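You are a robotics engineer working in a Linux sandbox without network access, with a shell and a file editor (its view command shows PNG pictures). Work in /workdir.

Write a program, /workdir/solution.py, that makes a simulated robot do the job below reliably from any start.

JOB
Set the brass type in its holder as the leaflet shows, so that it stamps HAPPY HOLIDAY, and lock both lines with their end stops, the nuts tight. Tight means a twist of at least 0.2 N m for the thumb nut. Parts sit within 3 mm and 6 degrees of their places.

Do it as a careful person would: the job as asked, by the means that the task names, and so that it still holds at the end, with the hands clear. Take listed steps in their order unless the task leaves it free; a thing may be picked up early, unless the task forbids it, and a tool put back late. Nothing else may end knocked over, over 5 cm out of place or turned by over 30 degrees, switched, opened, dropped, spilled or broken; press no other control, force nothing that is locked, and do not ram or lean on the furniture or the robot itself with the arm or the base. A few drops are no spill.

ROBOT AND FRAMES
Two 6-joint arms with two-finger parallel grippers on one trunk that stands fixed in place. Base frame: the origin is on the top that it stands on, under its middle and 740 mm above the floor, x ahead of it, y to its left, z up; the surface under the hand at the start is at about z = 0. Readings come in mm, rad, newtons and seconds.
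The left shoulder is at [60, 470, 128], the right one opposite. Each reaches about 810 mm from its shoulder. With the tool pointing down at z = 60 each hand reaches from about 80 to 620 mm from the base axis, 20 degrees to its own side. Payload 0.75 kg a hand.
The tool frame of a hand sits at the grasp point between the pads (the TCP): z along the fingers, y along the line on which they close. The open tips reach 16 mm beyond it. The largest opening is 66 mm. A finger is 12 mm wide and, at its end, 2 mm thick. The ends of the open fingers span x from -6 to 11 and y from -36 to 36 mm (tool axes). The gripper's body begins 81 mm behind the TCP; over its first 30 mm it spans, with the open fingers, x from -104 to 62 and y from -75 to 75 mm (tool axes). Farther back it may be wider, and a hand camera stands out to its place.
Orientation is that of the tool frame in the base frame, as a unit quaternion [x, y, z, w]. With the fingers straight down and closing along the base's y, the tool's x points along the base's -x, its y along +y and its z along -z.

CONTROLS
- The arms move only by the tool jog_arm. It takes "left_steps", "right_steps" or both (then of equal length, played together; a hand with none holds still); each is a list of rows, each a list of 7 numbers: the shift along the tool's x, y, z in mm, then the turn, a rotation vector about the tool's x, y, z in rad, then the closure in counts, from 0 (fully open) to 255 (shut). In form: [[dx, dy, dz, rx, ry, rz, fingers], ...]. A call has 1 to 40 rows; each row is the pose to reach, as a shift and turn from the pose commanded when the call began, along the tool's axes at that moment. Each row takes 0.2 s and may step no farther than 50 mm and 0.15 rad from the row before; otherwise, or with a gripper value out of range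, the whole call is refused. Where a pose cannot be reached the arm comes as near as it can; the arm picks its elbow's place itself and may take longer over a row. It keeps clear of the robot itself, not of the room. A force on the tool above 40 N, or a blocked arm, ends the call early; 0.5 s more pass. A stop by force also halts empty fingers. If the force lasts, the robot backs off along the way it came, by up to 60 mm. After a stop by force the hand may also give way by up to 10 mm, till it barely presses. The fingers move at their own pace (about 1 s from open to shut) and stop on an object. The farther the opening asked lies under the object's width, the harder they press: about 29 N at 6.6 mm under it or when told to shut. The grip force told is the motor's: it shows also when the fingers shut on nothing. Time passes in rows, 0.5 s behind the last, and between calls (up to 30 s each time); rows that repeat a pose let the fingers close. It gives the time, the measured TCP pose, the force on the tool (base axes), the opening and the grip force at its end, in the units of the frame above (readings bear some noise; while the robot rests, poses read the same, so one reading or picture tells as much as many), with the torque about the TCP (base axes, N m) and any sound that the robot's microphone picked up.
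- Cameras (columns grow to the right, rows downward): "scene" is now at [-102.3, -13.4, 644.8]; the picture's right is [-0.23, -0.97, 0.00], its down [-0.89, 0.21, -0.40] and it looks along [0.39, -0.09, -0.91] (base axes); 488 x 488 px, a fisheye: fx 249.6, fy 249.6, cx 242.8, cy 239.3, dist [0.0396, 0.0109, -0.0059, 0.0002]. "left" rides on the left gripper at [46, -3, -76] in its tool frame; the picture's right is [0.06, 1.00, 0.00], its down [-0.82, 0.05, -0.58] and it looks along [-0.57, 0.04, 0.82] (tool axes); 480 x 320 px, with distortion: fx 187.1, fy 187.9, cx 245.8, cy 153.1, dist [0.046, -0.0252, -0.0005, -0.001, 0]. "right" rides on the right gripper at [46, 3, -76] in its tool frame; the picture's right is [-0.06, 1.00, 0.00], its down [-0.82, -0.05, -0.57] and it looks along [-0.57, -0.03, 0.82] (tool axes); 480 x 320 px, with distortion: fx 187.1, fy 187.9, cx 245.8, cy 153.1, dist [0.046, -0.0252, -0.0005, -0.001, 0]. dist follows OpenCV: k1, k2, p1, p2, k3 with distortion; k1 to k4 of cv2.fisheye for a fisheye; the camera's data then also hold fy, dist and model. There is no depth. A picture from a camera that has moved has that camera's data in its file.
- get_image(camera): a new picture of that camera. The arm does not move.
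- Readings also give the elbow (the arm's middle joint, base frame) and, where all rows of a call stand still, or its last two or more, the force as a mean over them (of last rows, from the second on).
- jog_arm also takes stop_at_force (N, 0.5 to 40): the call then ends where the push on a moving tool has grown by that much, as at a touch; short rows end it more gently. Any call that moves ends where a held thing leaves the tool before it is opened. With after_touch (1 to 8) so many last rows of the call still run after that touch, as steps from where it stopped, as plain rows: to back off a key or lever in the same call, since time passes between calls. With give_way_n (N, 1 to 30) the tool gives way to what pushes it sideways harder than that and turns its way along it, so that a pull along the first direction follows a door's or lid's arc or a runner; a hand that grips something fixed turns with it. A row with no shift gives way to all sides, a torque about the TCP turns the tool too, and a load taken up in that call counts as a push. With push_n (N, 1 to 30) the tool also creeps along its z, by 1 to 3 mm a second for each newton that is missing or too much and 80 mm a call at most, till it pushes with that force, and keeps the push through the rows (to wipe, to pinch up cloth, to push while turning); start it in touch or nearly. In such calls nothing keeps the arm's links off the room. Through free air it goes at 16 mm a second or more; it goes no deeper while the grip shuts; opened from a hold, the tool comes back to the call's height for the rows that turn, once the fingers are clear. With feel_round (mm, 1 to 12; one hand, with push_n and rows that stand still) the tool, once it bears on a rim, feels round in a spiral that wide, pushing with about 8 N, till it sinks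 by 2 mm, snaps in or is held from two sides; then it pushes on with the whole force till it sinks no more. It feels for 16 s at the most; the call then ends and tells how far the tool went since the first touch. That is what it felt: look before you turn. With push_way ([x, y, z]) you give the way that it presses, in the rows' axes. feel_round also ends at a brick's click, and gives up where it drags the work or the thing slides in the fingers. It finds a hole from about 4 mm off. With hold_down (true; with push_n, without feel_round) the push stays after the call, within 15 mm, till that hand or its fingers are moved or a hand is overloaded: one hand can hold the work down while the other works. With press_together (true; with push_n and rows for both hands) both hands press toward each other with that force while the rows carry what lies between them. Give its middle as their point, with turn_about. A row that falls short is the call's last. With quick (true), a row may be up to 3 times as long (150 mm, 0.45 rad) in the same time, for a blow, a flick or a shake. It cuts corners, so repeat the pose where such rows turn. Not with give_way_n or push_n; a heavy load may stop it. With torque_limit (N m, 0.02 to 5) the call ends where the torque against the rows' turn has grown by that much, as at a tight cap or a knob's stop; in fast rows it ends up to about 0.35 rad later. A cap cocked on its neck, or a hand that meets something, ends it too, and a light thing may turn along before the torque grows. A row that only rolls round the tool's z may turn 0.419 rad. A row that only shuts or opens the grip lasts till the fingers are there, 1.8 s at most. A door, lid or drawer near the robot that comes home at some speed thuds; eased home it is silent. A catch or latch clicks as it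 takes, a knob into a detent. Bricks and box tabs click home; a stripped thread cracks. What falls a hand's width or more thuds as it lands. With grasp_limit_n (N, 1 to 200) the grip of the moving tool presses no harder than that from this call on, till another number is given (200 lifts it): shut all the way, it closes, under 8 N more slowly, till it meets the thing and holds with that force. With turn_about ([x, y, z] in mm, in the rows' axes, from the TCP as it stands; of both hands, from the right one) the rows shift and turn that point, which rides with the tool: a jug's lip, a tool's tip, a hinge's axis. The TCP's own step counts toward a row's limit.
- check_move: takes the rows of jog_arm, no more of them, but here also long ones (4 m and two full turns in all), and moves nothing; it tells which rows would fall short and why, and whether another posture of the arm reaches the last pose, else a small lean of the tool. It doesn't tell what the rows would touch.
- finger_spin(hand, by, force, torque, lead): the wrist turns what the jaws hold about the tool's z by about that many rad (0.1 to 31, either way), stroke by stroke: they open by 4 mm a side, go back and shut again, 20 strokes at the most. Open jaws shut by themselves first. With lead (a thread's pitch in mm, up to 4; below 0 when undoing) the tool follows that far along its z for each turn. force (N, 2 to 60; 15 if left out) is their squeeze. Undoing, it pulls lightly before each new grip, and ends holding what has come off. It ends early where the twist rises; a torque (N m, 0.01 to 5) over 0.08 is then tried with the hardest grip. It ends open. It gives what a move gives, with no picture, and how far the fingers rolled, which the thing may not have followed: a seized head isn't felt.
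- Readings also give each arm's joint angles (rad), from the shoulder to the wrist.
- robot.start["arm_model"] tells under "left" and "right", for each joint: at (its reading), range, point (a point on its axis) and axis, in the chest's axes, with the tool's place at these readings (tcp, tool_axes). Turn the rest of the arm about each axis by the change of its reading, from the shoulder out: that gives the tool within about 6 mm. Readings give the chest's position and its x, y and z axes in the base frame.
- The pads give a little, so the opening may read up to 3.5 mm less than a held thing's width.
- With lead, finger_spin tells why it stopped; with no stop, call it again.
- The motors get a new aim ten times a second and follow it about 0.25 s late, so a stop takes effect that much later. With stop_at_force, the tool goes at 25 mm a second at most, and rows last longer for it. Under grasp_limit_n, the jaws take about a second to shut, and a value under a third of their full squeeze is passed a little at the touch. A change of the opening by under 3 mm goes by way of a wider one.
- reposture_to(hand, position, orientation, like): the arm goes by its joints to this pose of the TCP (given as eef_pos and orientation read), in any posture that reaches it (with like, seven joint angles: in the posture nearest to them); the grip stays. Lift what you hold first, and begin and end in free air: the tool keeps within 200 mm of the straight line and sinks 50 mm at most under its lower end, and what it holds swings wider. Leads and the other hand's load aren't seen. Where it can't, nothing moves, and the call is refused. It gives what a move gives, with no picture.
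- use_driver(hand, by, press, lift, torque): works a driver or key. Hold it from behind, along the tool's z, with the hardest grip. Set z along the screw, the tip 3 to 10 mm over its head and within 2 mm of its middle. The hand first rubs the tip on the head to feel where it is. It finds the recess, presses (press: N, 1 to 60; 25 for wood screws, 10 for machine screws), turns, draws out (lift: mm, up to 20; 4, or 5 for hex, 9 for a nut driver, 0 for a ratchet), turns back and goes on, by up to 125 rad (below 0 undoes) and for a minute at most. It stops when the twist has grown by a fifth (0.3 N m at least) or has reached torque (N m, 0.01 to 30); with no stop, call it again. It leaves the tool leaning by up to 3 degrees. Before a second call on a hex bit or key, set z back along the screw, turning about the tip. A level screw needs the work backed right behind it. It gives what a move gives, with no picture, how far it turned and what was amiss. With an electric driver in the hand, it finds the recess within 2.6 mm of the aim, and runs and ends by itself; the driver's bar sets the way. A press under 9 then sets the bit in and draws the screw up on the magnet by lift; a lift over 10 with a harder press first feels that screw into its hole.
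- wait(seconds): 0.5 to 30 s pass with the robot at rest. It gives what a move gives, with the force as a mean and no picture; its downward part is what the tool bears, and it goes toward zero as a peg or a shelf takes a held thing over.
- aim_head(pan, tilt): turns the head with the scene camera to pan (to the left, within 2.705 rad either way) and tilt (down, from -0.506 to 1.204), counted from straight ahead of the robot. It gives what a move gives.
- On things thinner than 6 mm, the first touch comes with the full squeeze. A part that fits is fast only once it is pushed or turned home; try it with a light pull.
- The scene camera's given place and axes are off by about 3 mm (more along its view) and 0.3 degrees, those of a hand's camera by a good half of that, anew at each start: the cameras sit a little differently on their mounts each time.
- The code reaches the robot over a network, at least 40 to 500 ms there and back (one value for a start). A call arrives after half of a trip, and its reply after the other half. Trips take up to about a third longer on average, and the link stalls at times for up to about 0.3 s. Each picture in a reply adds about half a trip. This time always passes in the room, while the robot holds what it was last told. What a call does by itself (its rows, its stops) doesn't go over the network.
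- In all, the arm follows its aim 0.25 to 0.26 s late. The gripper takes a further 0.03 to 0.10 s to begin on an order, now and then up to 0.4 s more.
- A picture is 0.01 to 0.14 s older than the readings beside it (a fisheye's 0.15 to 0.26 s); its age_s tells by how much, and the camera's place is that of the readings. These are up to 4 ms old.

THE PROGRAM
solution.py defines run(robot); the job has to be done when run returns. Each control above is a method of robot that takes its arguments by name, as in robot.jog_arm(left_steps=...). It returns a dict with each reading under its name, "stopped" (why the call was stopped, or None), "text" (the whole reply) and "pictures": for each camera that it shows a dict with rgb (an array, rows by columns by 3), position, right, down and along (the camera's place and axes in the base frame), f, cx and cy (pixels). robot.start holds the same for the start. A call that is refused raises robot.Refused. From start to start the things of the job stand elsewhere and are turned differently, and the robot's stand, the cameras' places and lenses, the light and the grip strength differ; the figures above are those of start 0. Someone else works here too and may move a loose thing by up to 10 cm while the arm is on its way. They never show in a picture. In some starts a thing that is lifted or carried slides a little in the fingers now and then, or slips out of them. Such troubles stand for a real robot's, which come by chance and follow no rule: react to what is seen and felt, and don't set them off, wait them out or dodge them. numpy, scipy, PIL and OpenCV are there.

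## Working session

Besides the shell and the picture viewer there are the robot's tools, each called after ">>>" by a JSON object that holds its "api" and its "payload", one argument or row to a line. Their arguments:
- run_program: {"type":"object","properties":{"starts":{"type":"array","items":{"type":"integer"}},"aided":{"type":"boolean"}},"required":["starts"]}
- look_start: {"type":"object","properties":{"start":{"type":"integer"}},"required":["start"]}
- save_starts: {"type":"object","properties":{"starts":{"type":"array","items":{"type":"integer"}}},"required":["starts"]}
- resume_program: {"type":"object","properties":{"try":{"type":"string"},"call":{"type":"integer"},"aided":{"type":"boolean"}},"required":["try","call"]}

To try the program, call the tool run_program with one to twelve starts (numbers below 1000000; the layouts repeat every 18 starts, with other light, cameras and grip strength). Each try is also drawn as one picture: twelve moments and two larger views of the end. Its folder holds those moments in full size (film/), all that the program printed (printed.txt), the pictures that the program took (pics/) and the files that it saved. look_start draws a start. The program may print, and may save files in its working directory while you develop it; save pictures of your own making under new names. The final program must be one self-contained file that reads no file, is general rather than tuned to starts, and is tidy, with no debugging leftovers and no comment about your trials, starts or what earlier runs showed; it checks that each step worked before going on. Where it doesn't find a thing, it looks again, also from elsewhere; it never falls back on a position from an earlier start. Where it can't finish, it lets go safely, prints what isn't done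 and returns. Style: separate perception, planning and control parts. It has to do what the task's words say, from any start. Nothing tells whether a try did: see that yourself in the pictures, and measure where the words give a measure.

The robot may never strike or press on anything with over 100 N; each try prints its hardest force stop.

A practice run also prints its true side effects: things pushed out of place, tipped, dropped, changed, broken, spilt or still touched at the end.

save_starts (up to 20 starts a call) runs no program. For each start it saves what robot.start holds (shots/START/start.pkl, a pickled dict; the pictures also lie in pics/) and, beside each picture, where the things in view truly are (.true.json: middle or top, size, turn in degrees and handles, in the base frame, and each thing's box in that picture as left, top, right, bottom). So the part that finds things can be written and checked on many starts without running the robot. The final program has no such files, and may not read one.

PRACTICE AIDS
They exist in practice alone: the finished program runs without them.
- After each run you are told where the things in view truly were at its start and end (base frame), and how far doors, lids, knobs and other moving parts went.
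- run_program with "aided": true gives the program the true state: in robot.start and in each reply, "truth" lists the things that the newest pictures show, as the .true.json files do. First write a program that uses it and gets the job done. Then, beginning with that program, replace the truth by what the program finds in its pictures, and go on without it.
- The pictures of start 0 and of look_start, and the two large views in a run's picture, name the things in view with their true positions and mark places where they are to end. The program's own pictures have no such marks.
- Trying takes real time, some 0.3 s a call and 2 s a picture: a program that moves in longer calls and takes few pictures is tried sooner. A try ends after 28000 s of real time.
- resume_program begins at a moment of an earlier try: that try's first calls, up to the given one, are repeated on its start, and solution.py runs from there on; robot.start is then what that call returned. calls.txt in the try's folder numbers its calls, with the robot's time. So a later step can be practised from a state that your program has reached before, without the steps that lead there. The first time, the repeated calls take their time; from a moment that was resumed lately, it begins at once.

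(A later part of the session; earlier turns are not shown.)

```bash
cd /workdir; cat src/7_job.py
```

```text
# =============================================================================
# Control: getting about and looking
# =============================================================================

FROM_ABOVE = {"tilts": (17,), "aim": (0, 0, 74)}
FROM_ASLANT = {"tilts": (-15, 0, -28), "aim": (-35, 0, 58)}


class Scout:
    """Takes the cameras to where they see, and keeps the Atlas up to date."""

    def __init__(self, robot):
        self.robot = robot
        self.atlas = Atlas({side: Chain(robot.start, side) for side in SIDES})
        self.planner = Planner(self.atlas)
        self.arms = {side: Arm(robot, side, self.atlas) for side in SIDES}

    def travel(self, side, goal):
        for other in SIDES:
            if other != side:
                self.park(other)
        arm = self.arms[side]
        path = self.planner.route(side, arm.pose, goal, arm.opening)
        if path is None and not self.is_parked(side):
            self.park(side)
            path = self.planner.route(side, arm.pose, goal, arm.opening)
        if path is None:
            raise Mishap(f"no route for the {side} hand")
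        arm.follow(path)

    def is_parked(self, side):
        return apart(self.arms[side].pose[:3, 3], self.planner.parking(side)[:3, 3]) < 60

    def park(self, side):
        if not self.is_parked(side):
            self.arms[side].follow(self.planner.way_home(side, self.arms[side].pose))

    def look_at(self, point, earlier=None, **wishes):
        """A picture of a point from the best pose that can be reached, or None."""
        earlier = [] if earlier is None else earlier
        for side, tool in itertools.islice(self.planner.views(point, earlier=earlier, **wishes), 3):
            try:
                self.travel(side, tool)
            except Mishap:
                for arm in self.arms.values():
                    arm.rise()
                continue
            earlier.append(tool)
            picture = self.arms[side].picture()
            self.atlas.absorb(picture)
            return picture
        earlier.append(np.eye(4))
        return None

    def view_table(self):
        for side in SIDES:
            self.park(side)
        for pan, tilt in ((0, 1.0), (0.2, 1.15), (-0.2, 0.85)):
            self.robot.aim_head(pan=pan, tilt=tilt)
            self.robot.wait(seconds=0.5)
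            table = TableView(Picture(self.robot.get_image(camera="scene")["pictures"]["scene"]))
            if ((table.holder is not None or self.atlas.holder)
                    and (table.leaflet is not None or self.atlas.leaflet is not None)):
                self.atlas.take_table(table)
                return
        raise Mishap("the holder and the leaflet are not to be seen")

    def calibrate(self, side):
        """Looks at some type and at the holder from several sides, to learn an arm's errors."""
        point, earlier = self.planner.practice_point(side), []
        for tilts, distance, margin in (((0,), 100, 25), ((20,), 90, 20), ((-20,), 75, 12),
                                        ((0, 10), 68, 5)):
            self.look_at(point, earlier, sides=[side], tilts=tilts, aim=(0, 0, distance),
                         margin=margin)
        earlier = []
        for x in (-65, -40, -90, -65, -65):
            self.look_at(carry(self.atlas.holder.pose, (x, 0, RAIL_TOP)), earlier, sides=[side])
            if self.atlas.words_seen(side) >= 9:
                break

    def look_at_hints(self):
        """Has a close look, or two, at each thing that is not known yet."""
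        def worth_a_look(hint):
            stops = sum(part.kind == "stop" for part in self.atlas.known())
            return len(hint.views) < 2 and (hint.kind != "stop" or stops < len(LINES))

        while hints := list(filter(worth_a_look, self.atlas.unexplained())):
            hint = min(hints, key=lambda hint: (hint.kind, min(
                apart(hint.state, arm.pose[:3, 3]) for arm in self.arms.values())))
            self.look_at(hint.state[:3], hint.views)

    def examine(self, hint):
        """Finds out how a block lies whose glyph is not on top, and makes a part of it."""
        point = hint.state[:3] - (0, 0, 4)
        for _ in range(2):
            picture = self.look_at(point, hint.views, **FROM_ABOVE)
            if hint not in self.atlas.unexplained():
                return
            blocks = find_blocks(picture, point, 45, self.atlas.known()) if picture else []
            if not blocks:
                self.atlas.hints.remove(hint)
                return
            outline, size = min(blocks, key=lambda block: apart(block[0][:3, 3], point))
            hint.state[:2] = point[:2] = outline[:2, 3]
            if apart(picture.pose[:3, 3], point) < 9:
                break
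        foot = level(*point[:2], self.atlas.ground(point)[0], yaw_of(outline))
        block = Part.at("block", raised(foot, 23), size=(*size, 23.0), posture="lying")
        for quarters in (0, 2, 1, 3):
            length = size[quarters % 2]
            facing = foot @ level(0, 0, 0, quarters * np.pi / 2)
            yaw = np.degrees(yaw_of(facing)) + 180
            picture = length > 19 and self.look_at(
                carry(facing, (10, 0, 10)), yaws=(yaw, yaw - 25, yaw + 25), **FROM_ASLANT)
            glyph = picture and find_side_glyph(picture, facing @ frame((length / 2, 0, 0)), GLYPHS)
            if glyph:
                kind, width, height, middle = glyph
                if self.atlas.ground(point)[1] < 1:
                    middle = foot[2, 3] + height / 2
                block = Part(kind, [*point[:2], middle + height / 2, yaw_of(facing)],
                             (23.0, width, height), "lying")
                break
        self.atlas.parts.append(block)

    def look_for_strays(self, point):
        """Looks down on a place for brass that the head's camera has not told apart."""
        picture = self.look_at(point, **FROM_ABOVE)
        for pose, _ in find_blocks(picture, point, 70, self.atlas.known()) if picture else []:
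            if all(apart(pose[:3, 3], hint.state) > 20 for hint in self.atlas.unexplained()):
                self.atlas.expect("block", pose)


# =============================================================================
# Control: taking parts and putting them in their places
# =============================================================================

AROUND_STUD = ((0, 0), (0.9, 0), (-0.9, 0), (0, 0.9), (0, -0.9), (1.8, 0), (-1.8, 0))

Load = namedtuple("Load", "side part grasp mark")


class Setter:
    """Carries out moves. Each step raises a Mishap if it did not work."""

    def __init__(self, scout):
        self.scout, self.atlas, self.planner = scout, scout.atlas, scout.planner
        self.load = None

    @property
    def arm(self):
        return self.scout.arms[self.load.side]

    def pick(self, move):
        """Takes a part. Tells False if a look from close by calls for a new plan."""
        arm, part, grasp = self.scout.arms[move.side], move.part, move.grasp
        turn = inverse(part.pose) @ move.start
        self.scout.travel(move.side, aloft(tool_pose(move.start, grasp)))
        seen = self.atlas.absorb(arm.picture())
        if part.posture == "standing" and part not in seen:
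            self.atlas.doubt(part)
            return False
        start = part.pose @ turn
        if not self.planner.can_grasp(Room(self.atlas, part), move.side, start, grasp, -0.8):
            return False
        tool = tool_pose(start, grasp)
        arm.set_fingers(grasp.width + 2 * grasp.gap)
        above = raised(tool, part.state[2] + 10 + abs(grasp.tilt) / 8 - carry(tool, PINCH)[2])
        arm.go(above)
        arm.settle(above, tolerance=grasp.gap / 4)
        arm.go(tool, 6)
        arm.settle(tool, tolerance=0.8)
        arm.set_fingers(0)
        self.atlas.forget(part)
        picture = arm.picture()
        grasp = grasp._replace(hold=squeezed(inverse(arm.pose) @ start, grasp.hold))
        if part.posture == "standing":
            offset = find_mark(picture, part.kind, arm.pose @ grasp.hold)
            gripped = offset is not None and -4 < arm.opening - grasp.width < 1
        else:
            offset, gripped = np.eye(4), arm.opening > 6
            grasp = grasp._replace(width=arm.opening + 1)
        if not gripped:
            arm.set_fingers(move.grasp.width + 2 * grasp.gap)
            raise Mishap(f"{part.kind} is not between the fingers as it should be")
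        agreed = grasp.hold @ frame(0.6 * offset[:3, 3])
        self.load = Load(move.side, part, grasp._replace(hold=agreed), grasp.hold @ offset)
        return True

    def is_holding(self):
        return self.load is not None and self.arm.opening > self.load.grasp.width / 2

    def has_slid(self):
        """Whether the held part has left the place that it had between the fingers."""
        picture = self.arm.picture()
        self.atlas.absorb_words(picture)
        if not self.is_holding():
            raise Mishap(f"{self.load.part.kind} has slipped out")
        offset = find_mark(picture, self.load.part.kind, self.arm.pose @ self.load.mark)
        return offset is None or abs(offset[0, 3]) > (1.2 if self.load.part.kind in GLYPHS else 0.6)

    def let_go(self, gap):
        arm, width = self.arm, self.load.grasp.width
        arm.relax()
        arm.set_fingers(width + 2 * gap)
        self.load = None
        arm.rise()
        arm.set_fingers(WIDE_OPEN)

    def put_down(self, goal):
        arm, (side, part, grasp, _) = self.arm, self.load
        tool = tool_pose(goal, grasp)
        self.scout.travel(side, aloft(tool))
        self.atlas.absorb(arm.picture())
        if not self.planner.is_free(part, goal[:3, 3]):
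            raise Mishap("something lies on the spot")
        arm.go(raised(tool, 6))
        arm.go(raised(tool, -2), 3)
        self.let_go(7)
        self.atlas.expect(part.kind, goal)
        self.atlas.absorb(arm.picture())

    def put_aside(self):
        """Puts the held part on a bare spot, where it comes to rest squarely."""
        side, part, grasp, _ = self.load
        self.arm.rise()
        for goal in self.planner.aside(side, part, grasp, self.arm.pose[:3, 3]):
            if self.planner.route(side, self.arm.pose, aloft(tool_pose(goal, grasp)), grasp.width):
                return self.put_down(goal)
        return self.put_down(part.pose)

    def insert(self, place, hover, tries):
        """Lowers the held part to a place in the holder's frame, shifted by each of the tries.

        Gives how high it then stands above the place, or None if it had slid in the fingers.
        """
        arm, (side, part, grasp, _) = self.arm, self.load
        foot = carry(grasp.hold, (0, 0, -part.size[2]))

        def held_at(x, y, z):
            return tool_pose(self.atlas.holder.pose @ frame((x, y, z)) @ place, grasp)

        self.scout.travel(side, held_at(-3 * (part.kind in GLYPHS), 0, hover + 11))
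        for x, y in tries:
            if self.has_slid():
                return None
            arm.go(held_at(x, y, hover), 5)
            arm.settle(held_at(x, y, hover), foot, 0.45)
            for z in (hover - 8, -2.5) if hover > 12 else (-2.5,):
                arm.go(held_at(x, y, z), 3)
                height = -arm.miss(held_at(x, y, 0), foot)[2]
                if height > hover - 4.5:
                    break
            if height < 3.0:
                return height
            arm.go(held_at(x, y, hover + 3), 5)
        raise Mishap(f"{part.kind} does not go into its place")

    def set_type(self, slot, line_end):
        """Sets a piece of type a little short of its place, and slides it home."""
        arm, grasp = self.arm, self.load.grasp
        place = frame((line_end - 3.5, 0, 0)) @ slot.place
        height = self.insert(place, 8.5, ((0, 0), (-1, 1.3), (-1, -1.3)))
        if height is None:
            return False
        home = frame((5, 0, height + 0.3)) @ slot.place
        arm.go(tool_pose(self.atlas.holder.pose @ home, grasp), 2)
        self.let_go(4)
        return True

    def set_stop(self, slot):
        if self.insert(slot.place, STUD_TOP - PLATE_TOP + 2, AROUND_STUD) is None:
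            return False
        self.let_go(4)
        return True

    def set_nut(self, slot, goal):
        """Puts a nut on its stud and starts it on the thread."""
        arm, side = self.arm, self.load.side
        place = slot.place @ level(0, 0, 0, yaw_of(goal) - self.atlas.holder.state[3])
        if self.insert(raised(place, NUT_TRAVEL - 1.5), 6.0, AROUND_STUD) is None:
            return False
        self.load = None
        last = self.planner.stroke(side, self.planner.on_nut(side, slot))[1]
        arm.roll(last - arm.wrist_roll, torque_limit=0.1)
        self.screw_down(side, slot)
        return True

    def screw_down(self, side, slot):
        """Runs a nut down its stud, stroke by stroke, and tightens it."""
        arm, tool = self.scout.arms[side], self.planner.on_nut(side, slot)
        first, last = self.planner.stroke(side, tool)

        def grip(roll):
            arm.roll(roll - arm.wrist_roll)
            turned = tool @ level(0, 0, 0, roll - arm.chain.joints(tool)[5])
            arm.go(turned, 6)
            arm.settle(turned, (0, 0, PINCH[2]), 1.2)
            arm.set_fingers(0)
            if abs(arm.opening - SIZE["nut"][0]) > 4:
                raise Mishap("the nut is not between the fingers")

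        for _ in range(int(2 * np.pi * (NUT_TRAVEL + 4) / NUT_PITCH / max(last - first, 1))):
            arm.set_fingers(CLEAR_OF_NUT)
            if not arm.command_known:
                arm.rise()
                grip(np.clip(arm.wrist_roll, first, last - 0.6))
                tight = self.tighten(arm)
                arm.set_fingers(CLEAR_OF_NUT)
                if tight:
                    arm.rise()
                    return arm.set_fingers(WIDE_OPEN)
            grip(first)
            arm.roll(last - first, 0.24, torque_limit=0.1)
        raise Mishap("the nut does not get tight")

    @staticmethod
    def tighten(arm):
        """Turns in small steps till the twist is there or the pads slip. Tells if it was enough."""
        twists, best = [], 0.0
        while len(twists) < 10 and best < TWIST_WANTED:
            twist = arm.roll(0.045, 0.016)
            if twist is None:
                raise Mishap("the hand was stopped on the nut")
            twists.append(twist)
            best = max(best, sum(twists[-3:]) / 3)
        arm.roll(-0.02, 0.016)
        return best > TWIST_ENOUGH


# =============================================================================
# Control: the job
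# =============================================================================

class Job:
    """Fills one slot after the other, checks each, and starts afresh after a mishap."""

    MOST_MISHAPS, MOST_TRIES = 25, 14

    def __init__(self, robot):
        self.robot = robot
        self.scout = Scout(robot)
        self.atlas, self.planner = self.scout.atlas, self.scout.planner
        self.setter = Setter(self.scout)
        self.slots = job_slots()
        self.tries = [0] * len(self.slots)
        self.failures = [0] * len(self.slots)
        self.lines_checked = False

    def open_slots(self):
        return [index for index in range(len(self.slots)) if index not in self.atlas.seated]

    def line_of(self, index):
        """The slots of type in a slot's channel."""
        return [other for other, slot in enumerate(self.slots)
                if slot.kind in GLYPHS and slot.place[1, 3] == self.slots[index].place[1, 3]]

    # ----- checking

    def offset_of(self, picture, index):
        """How a slot's part lies from its place, or None if the picture does not show it there."""
        kind, pose = self.slots[index].kind, self.atlas.holder.pose @ self.slots[index].place
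        if kind == "stop":
            match = find_stop(picture, pose, 3, on_steel=True)
            return match and inverse(pose) @ match.pose
        return find_mark(picture, kind, pose, (0, 1, 5) if kind in GLYPHS else (0, 1))

    def check(self, indices, picture=None):
        """Looks at seated parts, from several sides if need be. Gives those that are amiss."""
        amiss, views = list(indices), {index: [] for index in indices}
        while amiss:
            for index in list(amiss) if picture else []:
                pose = self.atlas.holder.pose @ self.slots[index].place
                if picture.range_to(pose[:3, 3]) < 190 and picture.shows(carry(pose, ring(11))):
                    offset = self.offset_of(picture, index)
                    most_turn = np.radians(12 if self.slots[index].kind == "O" else 5)
                    if (offset is not None and apart(offset[:3, 3], (0, 0)) < 2.2
                            and abs(yaw_of(offset)) < most_turn):
                        self.atlas.seated[index].state[:2] = (pose @ offset)[:2, 3]
                        amiss.remove(index)
            index = next((index for index in amiss if len(views[index]) < 2), None)
            if index is None:
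                break
            picture = self.scout.look_at(self.atlas.seated[index].state[:3], views[index])
        return amiss

    def reopen(self, index):
        """Counts a slot's part as loose again, and the type that follows it in its line."""
        later = [other for other in self.line_of(index) if other > index]
        for other in [index] + later:
            if part := self.atlas.seated.pop(other, None):
                self.atlas.expect(part.kind, part.pose)

    def check_type(self):
        """Checks the lines that have no stop yet."""
        unlocked = [self.line_of(index) for index in self.open_slots()
                    if self.slots[index].kind == "stop"]
        for index in self.check([index for index in sum(unlocked, [])
                                 if index in self.atlas.seated]):
            self.reopen(index)

    def line_end(self, index):
        """How far the last piece of type in a slot's channel stands back from its place."""
        last = max((other for other in self.line_of(index) if other in self.atlas.seated),
                   default=None)
        if last is None:
            return 0.0
        x = carry(inverse(self.atlas.holder.pose), self.atlas.seated[last].state[:3])[0]
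        return min(0.0, x - self.slots[last].place[0, 3])

    # ----- finding

    def candidates(self, kind):
        parts = [part for part in self.atlas.parts if part.kind == kind]
        unread = [part for part in self.atlas.parts if part.kind == "block"]
        return parts or (unread if kind in GLYPHS else [])

    def search(self, kind):
        """Looks for a part, ever more thoroughly, till one is known."""
        def examine_blocks():
            for hint in self.atlas.unexplained():
                if hint.kind == "block" and not any(part.kind == kind for part in self.atlas.parts):
                    self.scout.examine(hint)

        def sweep():
            for point in self.planner.hiding_places():
                if not self.candidates(kind):
                    self.scout.look_for_strays(point)
                    self.scout.look_at_hints()
                    examine_blocks()

        for step in (self.scout.look_at_hints, self.scout.view_table, self.scout.look_at_hints,
                     examine_blocks, sweep):
            if self.candidates(kind):
                break
            step()
        return self.candidates(kind)

    def stray(self):
        """A loose part that lies on the holder, the farthest from the bar first, or None."""
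        for hint in self.atlas.unexplained():
            if hint.kind == "block" and self.atlas.on_holder(hint.state):
                self.scout.examine(hint)
        strays = [part for part in self.atlas.parts if self.atlas.on_holder(part.state)]
        return min(strays, default=None,
                   key=lambda part: carry(inverse(self.atlas.holder.pose), part.state[:3])[0])

    # ----- doing

    def advance(self, index):
        """Makes one move toward filling a slot."""
        slot, stray = self.slots[index], self.stray()
        place = self.atlas.holder.pose @ slot.place
        if stray and stray.kind == slot.kind == "nut" and apart(stray.state, place[:3, 3]) < 5:
            self.atlas.forget(stray)
            side = min(SIDES, key=lambda side: self.planner.strain(
                side, self.planner.on_nut(side, slot)))
            self.scout.travel(side, aloft(self.planner.on_nut(side, slot)))
            self.setter.screw_down(side, slot)
            return self.confirm(index, side)
        if stray and stray.kind != slot.kind:
            its_slot = next((self.slots[other] for other in self.open_slots()
                             if self.slots[other].kind == stray.kind), slot)
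            moves = self.planner.moves([stray], its_slot, to_slot=False)
        else:
            moves = self.planner.moves([stray] if stray else self.search(slot.kind), slot)
        moves = list(itertools.islice(moves, 1 + 3 * (self.failures[index] % 5)))
        if not moves:
            raise Mishap(f"no way to bring {slot.kind} to its place")
        move = moves[-1]
        if not self.setter.pick(move):
            self.failures[index] += 1
        elif not move.final:
            self.setter.put_down(move.goal)
        elif self.set_part(index, move):
            self.confirm(index, move.side)
        else:
            self.setter.put_aside()

    def confirm(self, index, side):
        slot = self.slots[index]
        self.atlas.seated[index] = Part.at(slot.kind, self.atlas.holder.pose @ slot.place)
        picture = self.scout.arms[side].picture()
        self.atlas.absorb(picture)
        if self.check([index], picture):
            self.reopen(index)
            raise Mishap(f"{slot.kind} does not sit in its place")

    def set_part(self, index, move):
        slot = self.slots[index]
        if slot.kind == "nut":
            return self.setter.set_nut(slot, move.goal)
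        if slot.kind == "stop":
            return self.setter.set_stop(slot)
        return self.setter.set_type(slot, self.line_end(index))

    def free_hands(self):
        if self.setter.is_holding():
            self.setter.put_aside()
        self.setter.load = None
        for arm in self.scout.arms.values():
            if arm.closure == 255:
                arm.set_fingers(arm.opening + 10)
            arm.rise()
            arm.set_fingers(WIDE_OPEN)

    def start_afresh(self):
        self.free_hands()
        self.scout.view_table()
        self.check_type()
        for x in (-40, -135):
            self.scout.look_for_strays(carry(self.atlas.holder.pose, (x, 0, 25)))
        self.scout.look_at_hints()

    def prepare(self):
        for arm in self.scout.arms.values():
            arm.pin_command()
        self.scout.view_table()
        for side in SIDES:
            self.scout.calibrate(side)
        self.scout.look_at_hints()

    def work(self):
        mishaps, upset = 0, False
        while self.open_slots() and mishaps < self.MOST_MISHAPS:
            index = self.open_slots()[0]
            try:
                if upset:
                    self.start_afresh()
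                    upset = self.lines_checked = False
                elif self.slots[index].kind == "stop" and not self.lines_checked:
                    self.check_type()
                    self.lines_checked = self.open_slots()[0] == index
                elif self.tries[index] < self.MOST_TRIES:
                    self.tries[index] += 1
                    self.advance(index)
                else:
                    break
            except (Mishap, self.robot.Refused) as mishap:
                print(f"Setback: {mishap}")
                mishaps, upset = mishaps + 1, True
                self.failures[index] += 1

    def finish(self):
        self.free_hands()
        amiss = self.check([index for index in self.atlas.seated])
        for side in SIDES:
            self.scout.park(side)
        undone = [self.slots[index].kind for index in sorted(amiss + self.open_slots())]
        print("Not done: " + ", ".join(undone) if undone else "Both lines are set and locked.")


def run(robot):
    job = Job(robot)
    job.prepare()
    job.work()
    job.finish()
```

```bash
cd /workdir; cat src/5_plan.py
```

```text
# =============================================================================
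# Planning: what is in the way
# =============================================================================

@functools.cache
def hand_outline(opening):
    """Points on the hand in the tool's frame, each with the room that it needs."""
    back, across, outer, sign = np.meshgrid((0, 3, 6, 10, 15, 21, 30, 45, 65), (0, 0.5, 1), (0, 1),
                                            (-1, 1))
    fingers = np.stack([-6 - 0.05 * back + across * (17 + 0.2 * back),
                        sign * (opening / 2 + outer * (3 + 0.42 * back)),
                        FINGERTIP - back, 0.5 + 0.05 * back], -1).reshape(-1, 4)
    body = itertools.product(np.linspace(-104, 62, 7), np.linspace(-75, 75, 7), (-81, -111), [4])
    camera = itertools.product((63,), (-22, 0, 22), (-64, -110), [4])
    wrist = itertools.product((-50, 0, 50), (-40, 0, 40), (-150, -200, -235), [4])
    return np.vstack([fingers, *body, *camera, *wrist])


class Room:
    """All that the hand must keep clear of, as upright boxes with rounded corners."""

    def __init__(self, atlas, without=None):
        self.chains = atlas.chains
        holder, table = atlas.holder.pose, atlas.table
        solids = [(frame(), (5000, 5000), 0),
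                  (holder @ frame((PLATE_MIDDLE, 0, PLATE_TOP)), PLATE_SIZE, 0.5),
                  (holder @ frame((15 - (RAIL_LENGTH + 15) / 2, 0, RAIL_TOP)),
                   (RAIL_LENGTH + 15, 90), 0)]
        solids += [(holder @ frame((STUD_X, y, STUD_TOP)), (0, 0), 3) for _, y in LINES]
        solids += [(holder @ frame((x, y, RAIL_TOP)), (0, 0), 8)
                   for x in BOLT_X for y in (-BOLT_Y, BOLT_Y)]
        for pose, (length, width) in table.trays:
            solids.append((raised(pose, TRAY_FLOOR), (length, width), 0))
            for sign in (-1, 1):
                solids += [(pose @ frame((sign * (length / 2 - 3), 0, TRAY_RIM)), (0, width), 6),
                           (pose @ frame((0, sign * (width / 2 - 3), TRAY_RIM)), (length, 0), 6)]
        if atlas.leaflet is not None:
            slope = LEAFLET_HEIGHT / np.cos(LEAFLET_LEAN)
            face = atlas.leaflet @ frame(rotation=rot("y", LEAFLET_LEAN - np.pi / 2))
            solids.append((face @ frame((slope / 2, 0, 8)), (slope + 10, LEAFLET_WIDTH), 15))
        solids += [(frame((x, y, top)), (0, 0), radius) for x, y, top, radius in ROBOT_BODY]
        for part in atlas.known():
            if part is not without:
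                round_part = part.kind == "nut"
                solids.append((part.pose, (0, 0) if round_part else part.size[:2], 13 * round_part))
        solids += [(hint.pose, hint.size[:2], 4) for hint in atlas.unexplained()]
        self.poses = np.array([inverse(pose)[:3] for pose, _, _ in solids])
        self.half = np.array([size for _, size, _ in solids], float)[:, :, None] / 2
        self.radius = np.array([radius for _, _, radius in solids], float)[:, None]

    def admits(self, side, tool, opening, margin=0.0):
        """Whether an arm can take a pose with ease, and with room for its hand and forearm."""
        chain = self.chains[side]
        joints = chain.joints(tool)
        if not chain.at_ease(joints):
            return False
        outline = hand_outline(opening)
        forearm = np.linspace(*chain.links(joints)[1][2:4], 8)
        points = np.vstack([carry(tool, outline[:, :3]), forearm])
        local = self.poses[:, :, :3] @ points.T + self.poses[:, :, 3:]
        beside = np.linalg.norm(np.maximum(np.abs(local[:, :2]) - self.half, 0), axis=1)
        clearance = np.maximum(beside - self.radius, local[:, 2]).min(0)
        return bool(np.all(clearance > np.r_[outline[:, 3], [40] * len(forearm)] + margin))


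# =============================================================================
# Planning: routes, views, grasps and moves
# =============================================================================

TRAVEL_HEIGHT, WIDE_OPEN, CLEAR_OF_NUT = 85.0, 66.0, 37.0

Slot = namedtuple("Slot", "kind place")
Grasp = namedtuple("Grasp", "hold width gap tilt cost")
Move = namedtuple("Move", "side part start grasp goal final")


def job_slots():
    """Every part's place in the holder's frame, in the leaflet's order."""
    slots = []
    for text, y in LINES:
        widths = np.array([TYPE_WIDTH[sign] for sign in text])
        slots += [Slot(sign, frame((x, y, PLATE_TOP + SIZE[sign][2])))
                  for sign, x in zip(text, widths / 2 - widths.cumsum())]
    for kind, under in (("stop", 0), ("nut", SIZE["stop"][2])):
        slots += [Slot(kind, frame((STUD_X, y, PLATE_TOP + under + SIZE[kind][2])))
                  for _, y in LINES]
    return slots


def pointing_down(yaw, tilt=0.0):
    return rot("z", yaw) @ rot("y", np.pi + tilt)


def aloft(tool):
    return raised(tool, max(0.0, TRAVEL_HEIGHT - tool[2, 3]))


def straight(start, goal, step):
    """Poses along a line, after the start and up to the goal."""
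    shift, turn = goal[:3, 3] - start[:3, 3], turn_vector(goal[:3, :3] @ start[:3, :3].T)
    count = int(max(np.linalg.norm(shift) / step, np.linalg.norm(turn) / 0.1)) + 1
    return [frame(start[:3, 3] + share * shift, turn_matrix(share * turn) @ start[:3, :3])
            for share in np.arange(1, count + 1) / count]


def tool_pose(part_pose, grasp):
    return part_pose @ inverse(grasp.hold)


def squeezed(hold, planned):
    """A part's pose in the tool once the fingers have centred and squared it."""
    turn = turn_vector(hold[:3, :3] @ planned[:3, :3].T)
    return frame((hold[0, 3], planned[1, 3], hold[2, 3]), rot("y", turn[1]) @ planned[:3, :3])


def make_grasp(part, turn, tilt, depth, gap, shift=0.0, cost=0.0):
    """A pinch at some depth under a part's top, `shift` along the part's x from its middle."""
    pinch = PINCH * (part.kind != "nut", 1, 1)
    tool = frame((shift, 0, -depth), pointing_down(*np.radians([turn, tilt]))) @ frame(-pinch)
    width = part.size[0 if turn % 180 == 90 else 1]
    return Grasp(inverse(tool), width, gap, tilt, cost + abs(tilt) / 12 + 0.1 * (7 - gap) ** 2)


def grasps(part):
    """The ways to take a part from above, the best first."""
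    turns = {"nut": range(0, 360, 30), "stop": (0, 180)}.get(part.kind, (0, 90, 180, 270))
    deepest = min(8.5, part.size[2] - 6)
    found = []
    for turn, tilt, shallower, gap, off_middle in itertools.product(
            turns, (0, -12, 12, -24, 24, -36, 36), (0, 1.5, 3), (7, 4, 2.5),
            (0, -22, 22) if part.kind == "stop" else (0,)):
        off_neighbour = min(0, part.size[0] / 2 - 8.5) * (turn % 180 == 0)
        found.append(make_grasp(part, turn, tilt, deepest - shallower, gap,
                                off_middle + off_neighbour, shallower + abs(off_middle) / 10))
    return sorted(found, key=lambda grasp: grasp.cost)


class Planner:
    """Chooses where the hands go, given all that the Atlas knows."""

    def __init__(self, atlas):
        self.atlas, self.chains = atlas, atlas.chains

    def parking(self, side):
        """A pose high up at the arm's own side, out of the other arm's way and of the view."""
        shoulder = self.chains[side].shoulder
        yaw = np.sign(shoulder[1]) * 1.1
        return frame((*(shoulder + rot("z", yaw) @ (210, 0, 0))[:2], 250), pointing_down(yaw))

    def drawn_in(self, side, tool, radius, height):
        """A pose brought nearer to the shoulder and higher, but not turned."""
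        shoulder = self.chains[side].shoulder
        out = (tool[:3, 3] - shoulder)[:2]
        out *= min(1, radius / np.linalg.norm(out))
        return frame((*(shoulder[:2] + out), max(height, tool[2, 3])), tool[:3, :3])

    def _swing(self, side, start, goal):
        """Poses for which the joints turn evenly and the height changes evenly."""
        chain = self.chains[side]
        first, last = chain.joints(start), chain.joints(goal)
        turn = np.abs(last - first)
        count = int(max(np.linalg.norm(goal[:3, 3] - start[:3, 3]) / 28,
                        turn[0] / 0.06, (turn[0] + turn[3] + turn[5]) / 0.12, turn[4] / 0.1) + 0.99)
        path = []
        for share in np.arange(1, count + 1) / max(count, 1):
            path.append(chain.pose(first + share * (last - first)))
            path[-1][2, 3] = start[2, 3] + share * (goal[2, 3] - start[2, 3])
        return path

    def route(self, side, start, goal, opening):
        """Poses that lead up, across and down from one pose to another, or None."""
        room, up, over = Room(self.atlas), aloft(start), aloft(goal)
        detours = ((700, 0), (480, 115), (400, 140), (320, 170), (250, 220))
        for margin, (radius, height) in itertools.product((20, 0, -3), detours):
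            stations = [up, *(self.drawn_in(side, end, radius, height) for end in (up, over)), over]
            across = sum((self._swing(side, *leg) for leg in itertools.pairwise(stations)), [])
            away = [min(apart(pose[:3, 3], end[:3, 3]) for end in (up, over)) for pose in across]
            if all(room.admits(side, pose, opening, min(margin, 0.12 * distance))
                   for pose, distance in zip(across, away)):
                return straight(start, up, 12) + across + straight(over, goal, 12)
        return None

    def way_home(self, side, start):
        """Poses that lead up, straight back toward the shoulder, and round to the parking pose."""
        up, home = aloft(start), self.parking(side)
        path = self.atlas.table and self.route(side, start, home, WIDE_OPEN)
        back = self.drawn_in(side, up, 260, 220)
        return path or (straight(start, up, 12) + straight(up, back, 28)
                        + self._swing(side, back, home))

    def practice_point(self, side):
        """The middle of a group of things that an arm reaches with ease."""
        points = np.array([hint.state[:3] for hint in self.atlas.hints if hint.kind == "block"])
        near = np.linalg.norm(points[:, None] - points, axis=-1) < 95
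        reach = np.linalg.norm((points - self.chains[side].shoulder)[:, :2], axis=1)
        best = np.argmax(near.sum(1) - np.maximum(np.abs(reach - 370) - 70, 0) / 30)
        return points[near[best]].mean(0)

    def strain(self, side, tool):
        """A cost that grows toward full stretch and toward the end of the wrist's roll."""
        joints = self.chains[side].joints(tool)
        return max(0, 1.4 - joints[2]) + 0.15 * joints[5] ** 2

    def views(self, point, sides=SIDES, earlier=(), yaws=range(0, 360, 30),
              tilts=(0, -15, 15, -30, 30), aim=(0, 0, 68), margin=3.0):
        """Poses that put a point at `aim` in the tool's frame, unlike earlier ones if they can."""
        room, found = Room(self.atlas), []
        for side, yaw, tilt in itertools.product(sides, yaws, tilts):
            tool = frame(point, pointing_down(*np.radians([yaw, tilt]))) @ inverse(frame(aim))
            novelty = min([2.0] + [np.linalg.norm(turn_vector(tool[:3, :3] @ pose[:3, :3].T))
                                   for pose in earlier])
            found.append((self.strain(side, tool) + abs(tilt) / 40 - 1.5 * novelty, side, tool))
        return ((side, tool) for _, side, tool in sorted(found, key=lambda view: view[0])
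                if room.admits(side, tool, WIDE_OPEN, margin))

    def on_nut(self, side, slot):
        """The tool's pose on a nut that is right down, with the wrist's roll at its middle."""
        top = (self.atlas.holder.pose @ slot.place)[:3, 3]
        tool = frame(top + (0, 0, FINGERTIP - SIZE["nut"][2] + 2), pointing_down(0))
        return tool @ level(0, 0, 0, -self.chains[side].joints(tool)[5])

    def stroke(self, side, tool):
        """The least and the greatest roll of the wrist to which a hand can turn where it is."""
        room, rolls = Room(self.atlas), np.linspace(-2.7, 2.7, 55)
        free = [room.admits(side, tool @ level(0, 0, 0, roll), CLEAR_OF_NUT) for roll in rolls]
        runs = [[roll for roll, _ in run] for is_free, run in
                itertools.groupby(zip(rolls, free), key=lambda pair: pair[1]) if is_free]
        longest = max(runs, key=len, default=[0.0])
        return longest[0], longest[-1]

    @staticmethod
    def can_grasp(room, side, pose, grasp, margin=0.0):
        tool = tool_pose(pose, grasp)
        return (room.admits(side, tool, grasp.width + 2 * grasp.gap, margin)
                and room.admits(side, aloft(tool), WIDE_OPEN, margin))

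    def moves(self, parts, slot, to_slot=True):
        """Moves that bring one of these parts to a slot, or else nearer to it; the best first."""
        rooms = {part: Room(self.atlas, part) for part in parts}
        standing = [part for part in parts if part.posture == "standing"]
        direct = [move for part in standing * to_slot for move in
                  itertools.islice(self._direct(rooms[part], part, part.pose, slot), 12)]
        found = itertools.chain(
            sorted(direct, key=self._cost),
            *(self._relays(rooms[part], part, slot) for part in standing),
            *(self._rightings(rooms[part], part) for part in parts if part not in standing))
        return filter(self._has_routes, found)

    def _has_routes(self, move):
        start, goal = (aloft(tool_pose(pose, move.grasp)) for pose in (move.start, move.goal))
        return (self.route(move.side, self.parking(move.side), start, WIDE_OPEN)
                and self.route(move.side, start, goal, move.grasp.width))

    def _cost(self, move):
        return move.grasp.cost + sum(self.strain(move.side, tool_pose(pose, move.grasp))
                                     for pose in (move.start, move.goal))

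    def _direct(self, room, part, pose, slot, most=np.inf):
        """Moves from a pose into the slot."""
        goal = self.atlas.holder.pose @ slot.place
        start_turns = (0, np.pi) if part.kind in SAME_WHEN_TURNED else (0,)
        goal_turns = np.arange(0, 2 * np.pi, np.pi / 3) if part.kind == "nut" else (0,)
        for grasp in grasps(part):
            if grasp.cost > most or not self._suits_slot(part.kind, grasp):
                continue
            for side, start_turn in itertools.product(SIDES, start_turns):
                start = pose @ level(0, 0, 0, start_turn)
                if self.can_grasp(room, side, start, grasp):
                    ends = sorted((goal @ level(0, 0, 0, turn) for turn in goal_turns),
                                  key=lambda end: self.strain(side, tool_pose(end, grasp)))
                    if self.can_grasp(room, side, ends[0], grasp._replace(gap=3)):
                        yield Move(side, part, start, grasp, ends[0], True)

    @staticmethod
    def _suits_slot(kind, grasp):
        """Type and stops are set held across the channel, leaning away from the bar if at all."""
        tool = inverse(grasp.hold)
        if kind == "nut":
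            return grasp.tilt == 0
        return abs(tool[1, 1]) > 0.9 and -0.01 < tool[0, 2] < 0.45 and abs(tool[0, 3]) < 15

    def is_free(self, part, spot):
        """Whether a part has room on a spot, as far as other loose things go."""
        return all(apart(spot, other.state) > (part.size[0] + other.size[0]) / 2 + 22
                   for other in self.atlas.parts + self.atlas.unexplained() if other is not part)

    def _spots(self, part, near):
        """Bare places of the table, the nearest to a point first, well spread."""
        chosen = []
        for spot in sorted(self.atlas.table.bare_spots(58 if part.kind == "stop" else 42),
                           key=lambda spot: apart(spot, near)):
            if all(apart(spot, other) > 50 for other in chosen) and self.is_free(part, spot):
                chosen.append(spot)
                if len(chosen) == 14:
                    break
        return chosen

    def hiding_places(self):
        """Points that cover the table as far as the arms reach, from the holder outward."""
        points = (grid(330, 550, 110) + (230, 0, 15)).reshape(-1, 3)
        middle = carry(self.atlas.holder.pose, (PLATE_MIDDLE, 0, 0))
        return sorted((point for point in points if not self.atlas.is_printed(frame(point))),
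                      key=lambda point: apart(point, middle))

    def rests(self, room, side, grasp, spots, posed):
        """For each spot, the poses in which a hand can put a part there, the easiest first."""
        for spot in spots:
            goals = sorted((level(*spot, 0, yaw) @ posed for yaw in np.radians(range(0, 360, 30))),
                           key=lambda goal: self.strain(side, tool_pose(goal, grasp)))
            yield (goal for goal in goals if self.can_grasp(room, side, goal, grasp))

    def aside(self, side, part, grasp, near):
        """Poses on bare spots in which a held part can be put down as it was."""
        return itertools.chain.from_iterable(self.rests(
            Room(self.atlas), side, grasp, self._spots(part, near), frame((0, 0, part.size[2]))))

    def _relays(self, room, part, slot):
        """Moves to a bare spot from which the part can be taken further."""
        starts = list(itertools.islice(
            ((side, grasp) for grasp in grasps(part) for side in SIDES
             if self.can_grasp(room, side, part.pose, grasp)), 6))
        spots = self._spots(part, (self.atlas.holder.pose @ slot.place)[:3, 3])
        for most, (side, grasp) in itertools.product((0.5, 3.0), starts):
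            for goals in self.rests(room, side, grasp, spots, frame((0, 0, part.size[2]))):
                for goal in goals:
                    if next(self._direct(room, part, goal, slot, most), None):
                        yield Move(side, part, part.pose, grasp, goal, False)
                        break

    def _rightings(self, room, part):
        """Moves that tip a lying block over the edge of its foot, or else only into the open."""
        length, _, height = part.size
        spots = self._spots(part, part.state)
        tipped = frame((0, 0, 1), rot("y", np.radians(-78))) @ frame((length / 2, 0, height))
        tipping = [(make_grasp(part, turn, tilt, height - 10.5, gap), tipped)
                   for gap in (7, 4) for turn, tilt in ((0, 36), (180, -42), (0, 26), (180, -32))]
        shifting = [(grasp, frame((0, 0, height))) for grasp in grasps(part)]
        for (grasp, posed), side in itertools.product(tipping + shifting, SIDES):
            if self.can_grasp(room, side, part.pose, grasp):
                for goals in self.rests(room, side, grasp, spots, posed):
                    for goal in itertools.islice(goals, 1):
                        yield Move(side, part, part.pose, grasp, goal, False)
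```

```bash
cd /workdir; cat src/4_atlas.py src/3_table.py
```

```text
# =============================================================================
# Perception: where everything is, and where the arms truly are
# =============================================================================

@dataclass(eq=False)
class Part:
    """A thing that rests level: x, y, the height of its top, and its yaw."""
    kind: str
    state: np.ndarray
    size: tuple = None
    posture: str = "standing"
    prior: np.ndarray = None
    doubt: np.ndarray = None
    views: list = field(default_factory=list)

    def __post_init__(self):
        self.state = np.array(self.state, float)
        self.size = self.size or SIZE.get(self.kind)

    @classmethod
    def at(cls, kind, pose, **more):
        return cls(kind, [*pose[:3, 3], yaw_of(pose)], **more)

    @property
    def pose(self):
        return level(*self.state)


Sighting = namedtuple("Sighting", "side joints mark place seen weights")


class Atlas:
    """Fits the things' poses and the arms' reading errors to all that the hands' cameras saw.

    An arm's errors are the offsets of its six joints and the shift and turn of its camera.
    """

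    ERROR_DOUBT = np.r_[np.radians([1, 1, 1, 3, 3, 3]), [1.3] * 3, np.radians([0.2] * 3)]

    def __init__(self, chains):
        self.chains = chains
        self.errors = {side: np.zeros(12) for side in SIDES}
        self.reader = GlyphReader()
        self.table = self.holder = self.leaflet = None
        self.hints = []
        self.parts = []
        self.seated = {}
        self.marks = []
        self.sightings = []
        self.covariance = np.diag(np.tile(self.ERROR_DOUBT, 2) ** 2)

    def offsets(self, side):
        return self.errors[side][:6]

    def take_table(self, table):
        """Takes in a view from the head: forgets parts that are gone, and notes unknown things."""
        self.table = table
        if table.leaflet is not None:
            self.leaflet = table.leaflet
        if self.holder is None:
            self.holder = Part.at("holder", table.holder)
            self._add_mark(self.holder, (6, 6, 0.1, 0.03))
        self.parts = [part for part in self.parts if part.posture == "standing" and any(
            apart(part.state, pose[:3, 3]) < 22 for _, pose in table.things)]
        self.hints = []
        for kind, pose in table.things:
            if not self.is_seated(pose[:3, 3], 10):
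                self.expect(kind, pose)

    def is_seated(self, point, margin=3.0):
        return any(depth_within(part.pose, part.size, point) > -margin
                   for part in self.seated.values())

    def on_holder(self, point, margin=0.0):
        plate = self.holder.pose @ frame((PLATE_MIDDLE, 0, 0))
        return bool(depth_within(plate, PLATE_SIZE, point[:3]) > -margin)

    def known(self):
        return self.parts + list(self.seated.values())

    def is_printed(self, pose):
        """Whether something seen is only a picture in the leaflet."""
        x, y, _ = carry(inverse(self.leaflet), pose[:3, 3])
        return x > 5 and abs(y) < LEAFLET_WIDTH / 2 + 5

    def unexplained(self):
        """The things in the head's view for which no part is known."""
        hints, parts = list(self.hints), list(self.parts)
        for hint, part in sorted(itertools.product(hints, parts),
                                 key=lambda pair: apart(pair[0].state, pair[1].state)):
            if hint in hints and part in parts and apart(hint.state, part.state) < 24:
                hints.remove(hint)
                parts.remove(part)
        return hints

    def forget(self, part):
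        self.parts = [other for other in self.parts if other is not part]
        hint = min(self.hints, key=lambda hint: apart(hint.state, part.state), default=None)
        if hint and apart(hint.state, part.state) < 24:
            self.hints.remove(hint)

    def doubt(self, part):
        """A part was not seen where it should be; its place is worth another look."""
        if part in self.parts:
            self.forget(part)
            self.expect(part.kind, part.pose)

    def expect(self, kind, pose):
        """Notes that something should show near a pose."""
        kind = "stop" if kind == "stop" else "block"
        top = self.ground(pose[:3, 3])[0] + SIZE[kind][2]
        self.hints.append(Part(kind, [*pose[:2, 3], top, yaw_of(pose)]))

    def ground(self, point):
        """The height of what lies under a point, and its doubt."""
        if self.on_holder(point):
            return (PLATE_TOP + RAIL_TOP) / 2, 3.0
        inside = max((depth_within(*tray, point[:3]) for tray in self.table.trays), default=-np.inf)
        if -12 < inside < 18:
            return TRAY_FLOOR / 2, 3.0
        return TRAY_FLOOR * (inside > 0), 0.3

    def camera_pose(self, side, joints):
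        errors, chain = self.errors[side], self.chains[side]
        return (chain.pose(joints + errors[:6]) @ frame(errors[6:9]) @ chain.mount
                @ frame(rotation=turn_matrix(errors[9:])))

    def correct(self, picture):
        picture.pose = self.camera_pose(picture.side, picture.joints)

    def absorb(self, picture):
        """Takes in a hand camera's picture, and returns the loose parts that it shows."""
        self.correct(picture)
        glyphs = [match for match in self.reader.read(picture)
                  if not self.is_seated(match.pose[:3, 3]) and not self.is_printed(match.pose)]
        seen = self._enter(picture, glyphs)
        hardware = []
        for thing in [part for part in self.parts if part in self.marks] + self.unexplained():
            kind = {"block": "nut"}.get(thing.kind, thing.kind)
            pose = level(*thing.state[:2], self.ground(thing.state)[0] + SIZE[kind][2],
                         thing.state[3])
            if (kind in ("nut", "stop") and picture.range_to(pose[:3, 3]) < 200
                    and picture.shows(pose[None, :3, 3])):
                match = (find_nut(picture, pose, 15) if kind == "nut" else
                         find_stop(picture, pose, 15, self.on_holder(thing.state)))
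                if match and not self.is_seated(match.pose[:3, 3]) and all(
                        apart(match.pose[:3, 3], other.pose[:3, 3]) > 15
                        for other in hardware + glyphs):
                    hardware.append(match)
        seen += self._enter(picture, hardware)
        self.absorb_words(picture)
        return seen

    def _enter(self, picture, matches):
        """Ties each match to the part that it fits, or to a new part."""
        seen, matches = [], [(match, self._sighting(picture, match)) for match in matches]
        for match, sighting in sorted(matches, key=lambda pair: sum(
                part.kind == pair[0].kind for part in self.parts)):
            known = [(self._surprise(sighting._replace(mark=part)), index, part)
                     for index, part in enumerate(self.parts)
                     if part.kind == match.kind and part in self.marks and part not in seen]
            if known and min(known)[0] < 5.0:
                part = min(known)[2]
            else:
                part = Part.at(match.kind, self.camera_pose(picture.side, picture.joints)
                               @ sighting.seen)
                self.parts = [other for other in self.parts
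                              if other in seen or apart(other.state, part.state) > 16] + [part]
                self._add_mark(part, (100, 100, 3, 1))
            self.sightings.append(sighting._replace(mark=part))
            seen.append(part)
            if known and self._spread(sighting._replace(mark=part)) > 3:
                self._solve()
        if matches:
            self._solve()
            self.correct(picture)
        return seen

    def absorb_words(self, picture):
        middle = np.array([-RAIL_LENGTH / 2, 0, RAIL_TOP])
        probe = self._sighting(picture, Match("holder", self.holder.pose @ frame(middle), 1))
        reach = np.clip(4 * self._spread(probe._replace(mark=self.holder, place=middle)), 2.5, 25)
        words = find_words(picture, self.holder.pose, round(reach * 2) / 2)
        self.sightings += [self._sighting(picture, match)._replace(mark=self.holder, place=place)
                           for place, match in words]
        if words:
            self._solve()
            self.correct(picture)

    def words_seen(self, side):
        return sum(each.mark is self.holder and each.side == side for each in self.sightings)

    def _add_mark(self, part, doubt):
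        part.prior, part.doubt = part.state.copy(), np.array(doubt, float)
        self.marks.append(part)
        self.covariance = np.pad(self.covariance, (0, 4))
        self.covariance[-4:, -4:] = np.diag(part.doubt ** 2)

    @staticmethod
    def _sighting(picture, match):
        """A match in the camera's frame, weighted across the ray, along it and in yaw."""
        seen = inverse(picture.pose) @ match.pose
        distance = np.linalg.norm(seen[:3, 3])
        ray = seen[:3, 3] / distance
        across = np.cross((0, 1, 0), ray)
        across /= np.linalg.norm(across)
        sideways = np.hypot(0.3 * distance / picture.focal[0], 0.15)
        is_type = match.kind in TYPE_WIDTH
        weights = np.zeros((4, 4))
        weights[:3, :3] = [across / sideways, np.cross(ray, across) / sideways,
                           ray * is_type / (0.025 * distance)]
        if is_type or match.kind == "stop":
            weights[3, 3] = 1 / np.radians(5 if match.kind == "O" else 1.5)
        return Sighting(picture.side, picture.joints, None, np.zeros(3), seen, weights)

    def _linearised(self, sighting):
        """A sighting's weighted misfit, its slopes, and the unknowns that these belong to."""
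        side, mark = sighting.side, sighting.mark
        tool, points, axes = self.chains[side].links(sighting.joints + self.offsets(side))
        camera = self.camera_pose(side, sighting.joints)
        place = carry(mark.pose, sighting.place)
        x, y, z = local = carry(inverse(camera), place)
        lever = place - mark.state[:3]
        to_camera = camera[:3, :3].T
        slopes = np.zeros((4, 16))
        slopes[:3, :6] = -to_camera @ np.cross(axes, place - points).T
        slopes[:3, 6:9] = -to_camera @ tool[:3, :3]
        slopes[:3, 9:12] = [[0, -z, y], [z, 0, -x], [-y, x, 0]]
        slopes[:3, 12:15] = to_camera
        slopes[:3, 15] = to_camera @ (-lever[1], lever[0], 0)
        slopes[3, :6], slopes[3, 9:12], slopes[3, 15] = -axes[:, 2], -camera[2, :3], 1
        period = np.pi if mark.kind in SAME_WHEN_TURNED else 2 * np.pi
        misfit = np.r_[local - sighting.seen[:3, 3],
                       wrap(mark.state[3] - yaw_of(camera @ sighting.seen), period)]
        unknowns = np.r_[12 * SIDES.index(side) + np.arange(12),
                         24 + 4 * self.marks.index(mark) + np.arange(4)]
        return sighting.weights @ misfit, sighting.weights @ slopes, unknowns

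    def _surprise(self, sighting):
        """How many standard deviations a sighting lies from what was expected."""
        misfit, slopes, unknowns = self._linearised(sighting)
        expected = slopes @ self.covariance[np.ix_(unknowns, unknowns)] @ slopes.T + 2 * np.eye(4)
        return np.sqrt(misfit @ np.linalg.solve(expected, misfit))

    def _spread(self, sighting):
        """How far from its expected place a mark may show, as a standard deviation."""
        _, slopes, unknowns = self._linearised(sighting)
        slopes = slopes[:2] / np.linalg.norm(sighting.weights[0])
        return np.sqrt(np.trace(slopes @ self.covariance[np.ix_(unknowns, unknowns)] @ slopes.T))

    def _solve(self):
        for part in self.parts:
            if part in self.marks:
                height, part.doubt[2] = self.ground(part.state)
                part.prior[2] = height + part.size[2]
        doubt = np.concatenate([self.ERROR_DOUBT] * 2 + [mark.doubt for mark in self.marks])
        prior = np.concatenate([np.zeros(24)] + [mark.prior for mark in self.marks])
        for iteration in range(8):
            state = np.concatenate([*self.errors.values()] + [mark.state for mark in self.marks])
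            normal, gradient = np.diag(doubt ** -2), (state - prior) / doubt ** 2
            for index, sighting in enumerate(self.sightings):
                misfit, slopes, unknowns = self._linearised(sighting)
                fresh = iteration == 0 and index >= len(self.sightings) - 12
                weight = 1.0 if fresh else 1 / (1 + misfit @ misfit / 16)
                normal[np.ix_(unknowns, unknowns)] += weight * slopes.T @ slopes
                gradient[unknowns] += weight * slopes.T @ misfit
            self.covariance = np.linalg.inv(normal)
            step = -self.covariance @ gradient
            state += step
            self.errors = dict(zip(SIDES, state[:24].reshape(2, 12)))
            for mark, values in zip(self.marks, state[24:].reshape(-1, 4)):
                mark.state = values
            if np.abs(step[:24] / doubt[:24]).max() < 0.05 and np.abs(step[24:]).max() < 3:
                break
# =============================================================================
# Perception: the whole table, from the head's camera
# =============================================================================

class TableView:
    """What the head's camera shows, drawn as a map: holder, trays, leaflet and loose things."""

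    CELL, HEIGHT = 2.0, 9.0
    MIDDLE, HALF = (300.0, 0.0), (500.0, 800.0)

    def __init__(self, picture):
        self.points = grid(*self.HALF, self.CELL) + (*self.MIDDLE, self.HEIGHT)
        rgb = picture.read(picture.rgb, self.points)
        near = np.hypot(self.points[..., 0] - 250, self.points[..., 1]) < 400
        rgb *= TABLE_COLOUR / np.median(rgb[near & (rgb[..., 1] > 1.2 * rgb[..., 0])], 0)
        red, green, blue = np.moveaxis(np.log(rgb), -1, 0)
        self.light = green - np.log(TABLE_COLOUR[1])
        self.yellow = cv2.GaussianBlur((red + green) / 2 - blue, (0, 0), 1.5)
        self.bare = (red - green < -0.3) & (self.yellow < 0.2)
        self.grey = (red - green > -0.3) & (self.yellow < 0.2)
        self.holder = self._holder()
        wood = opened(self.yellow > 0.22, 33)
        self.trays = [(raised(pose, -self.HEIGHT), size)
                      for pose, size in rectangles(self.points, wood)
                      if 170 < size[0] < 240 and 105 < size[1] < 160]
        self.on_holder = self._cells([] if self.holder is None else
                                     [(self.holder @ frame((PLATE_MIDDLE, 0, 0)), PLATE_SIZE)], 4)
        self.on_trays = self._cells(self.trays, 2)
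        self.clutter = opened(~(self.bare | self.on_holder | self.on_trays), 27)
        self.leaflet = self._leaflet(picture.pose[:3, 3])
        ground = cv2.blur(np.float32(self.bare | self.on_holder | self.on_trays), (41, 41))
        self.on_table = (ground > 0.45) & ~grown(self.clutter, 7)
        for x, y, _, radius in ROBOT_BODY:
            self.on_table &= np.hypot(self.points[..., 0] - x, self.points[..., 1] - y) > radius - 8
        self.things = [(kind, pose) for kind, pose in self._brass() + self._stops()
                       if self.in_reach(pose[:3, 3])]

    @staticmethod
    def in_reach(point):
        return point[0] > -150 and abs(point[1]) < 620 and apart(np.abs(point), (60, 470)) < 720

    def _cells(self, outlines, margin):
        cells = np.zeros(self.light.shape, bool)
        for pose, size in outlines:
            cells |= depth_within(pose, size, self.points) > -margin
        return cells

    def _holder(self):
        plate = ~self.bare & (self.yellow < 0.2) & (self.light > -0.75)
        for pose, size in rectangles(self.points, opened(closed(plate, 19) & ~self.bare, 31)):
            if np.all(np.abs(size - PLATE_SIZE) < 22):
                yaw = wrap(yaw_of(pose) + np.pi / 2, np.pi) - np.pi / 2
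                return level(*pose[:2, 3], 0, yaw) @ frame((-PLATE_MIDDLE, 0, 0))
        return None

    def _leaflet(self, eye):
        """The middle of the leaflet's foot, with x pointing into it."""
        white = self.grey & (self.light > 0.1) & (self.points[..., 0] > 200)
        cells = max(regions(self.clutter), key=lambda cells: white[cells[:, 1], cells[:, 0]].sum())
        rows = np.unique(cells[:, 1])
        front = self.points[rows, [cells[cells[:, 1] == row, 0].min() for row in rows]]
        x, y = (eye + (front - eye) * eye[2] / (eye[2] - self.HEIGHT))[:, :2].T
        lines = [np.polyfit(y[[first, first + 60]], x[[first, first + 60]], 1)
                 for first in range(0, len(y) - 60, 5)]
        foot = max((np.abs(np.polyval(line, y) - x) < 5 for line in lines), key=np.sum, default=[])
        if np.sum(foot) * self.CELL < 0.6 * LEAFLET_WIDTH:
            return None
        line = np.polyfit(y[foot], x[foot], 1)
        middle = (y[foot].min() + y[foot].max()) / 2
        return level(np.polyval(line, middle), middle, 0, -np.arctan(line[0]))

    def _brass(self):
        """Blocks of brass: type or nuts, which a hand's camera has yet to tell apart."""
        wood = np.median(self.yellow[self.on_trays]) if self.trays else 0
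        excess = np.maximum(self.yellow - np.where(self.on_trays, wood, 0.05), 0)
        excess = cv2.GaussianBlur(np.float32(excess), (0, 0), 2.5)
        peaks = (excess > 0.12) & (excess >= cv2.dilate(excess, disc(17))) & self.on_table
        return [("block", frame((*point[:2], 0))) for point in self.points[peaks]]

    def _stops(self):
        found = []
        for limit in (-0.55, -0.4, -0.25):
            dark = self.grey & (self.light < np.where(self.on_holder, -0.6, limit))
            dark = opened(closed(dark & self.on_table, 5), 7)
            for pose, size in rectangles(self.points, dark):
                if (56 < size[0] < 90 and 14 < size[1] < 40
                        and all(apart(pose[:3, 3], other[:3, 3]) > 20 for other in found)):
                    found.append(pose)
        return [("stop", pose) for pose in found]

    def bare_spots(self, radius):
        """Points of the table with nothing on it within a radius."""
        room = cv2.distanceTransform(np.uint8(~opened(~self.bare, 5)), cv2.DIST_L2, 5) * self.CELL
        return self.points[::10, ::10, :2][room[::10, ::10] > radius]
```

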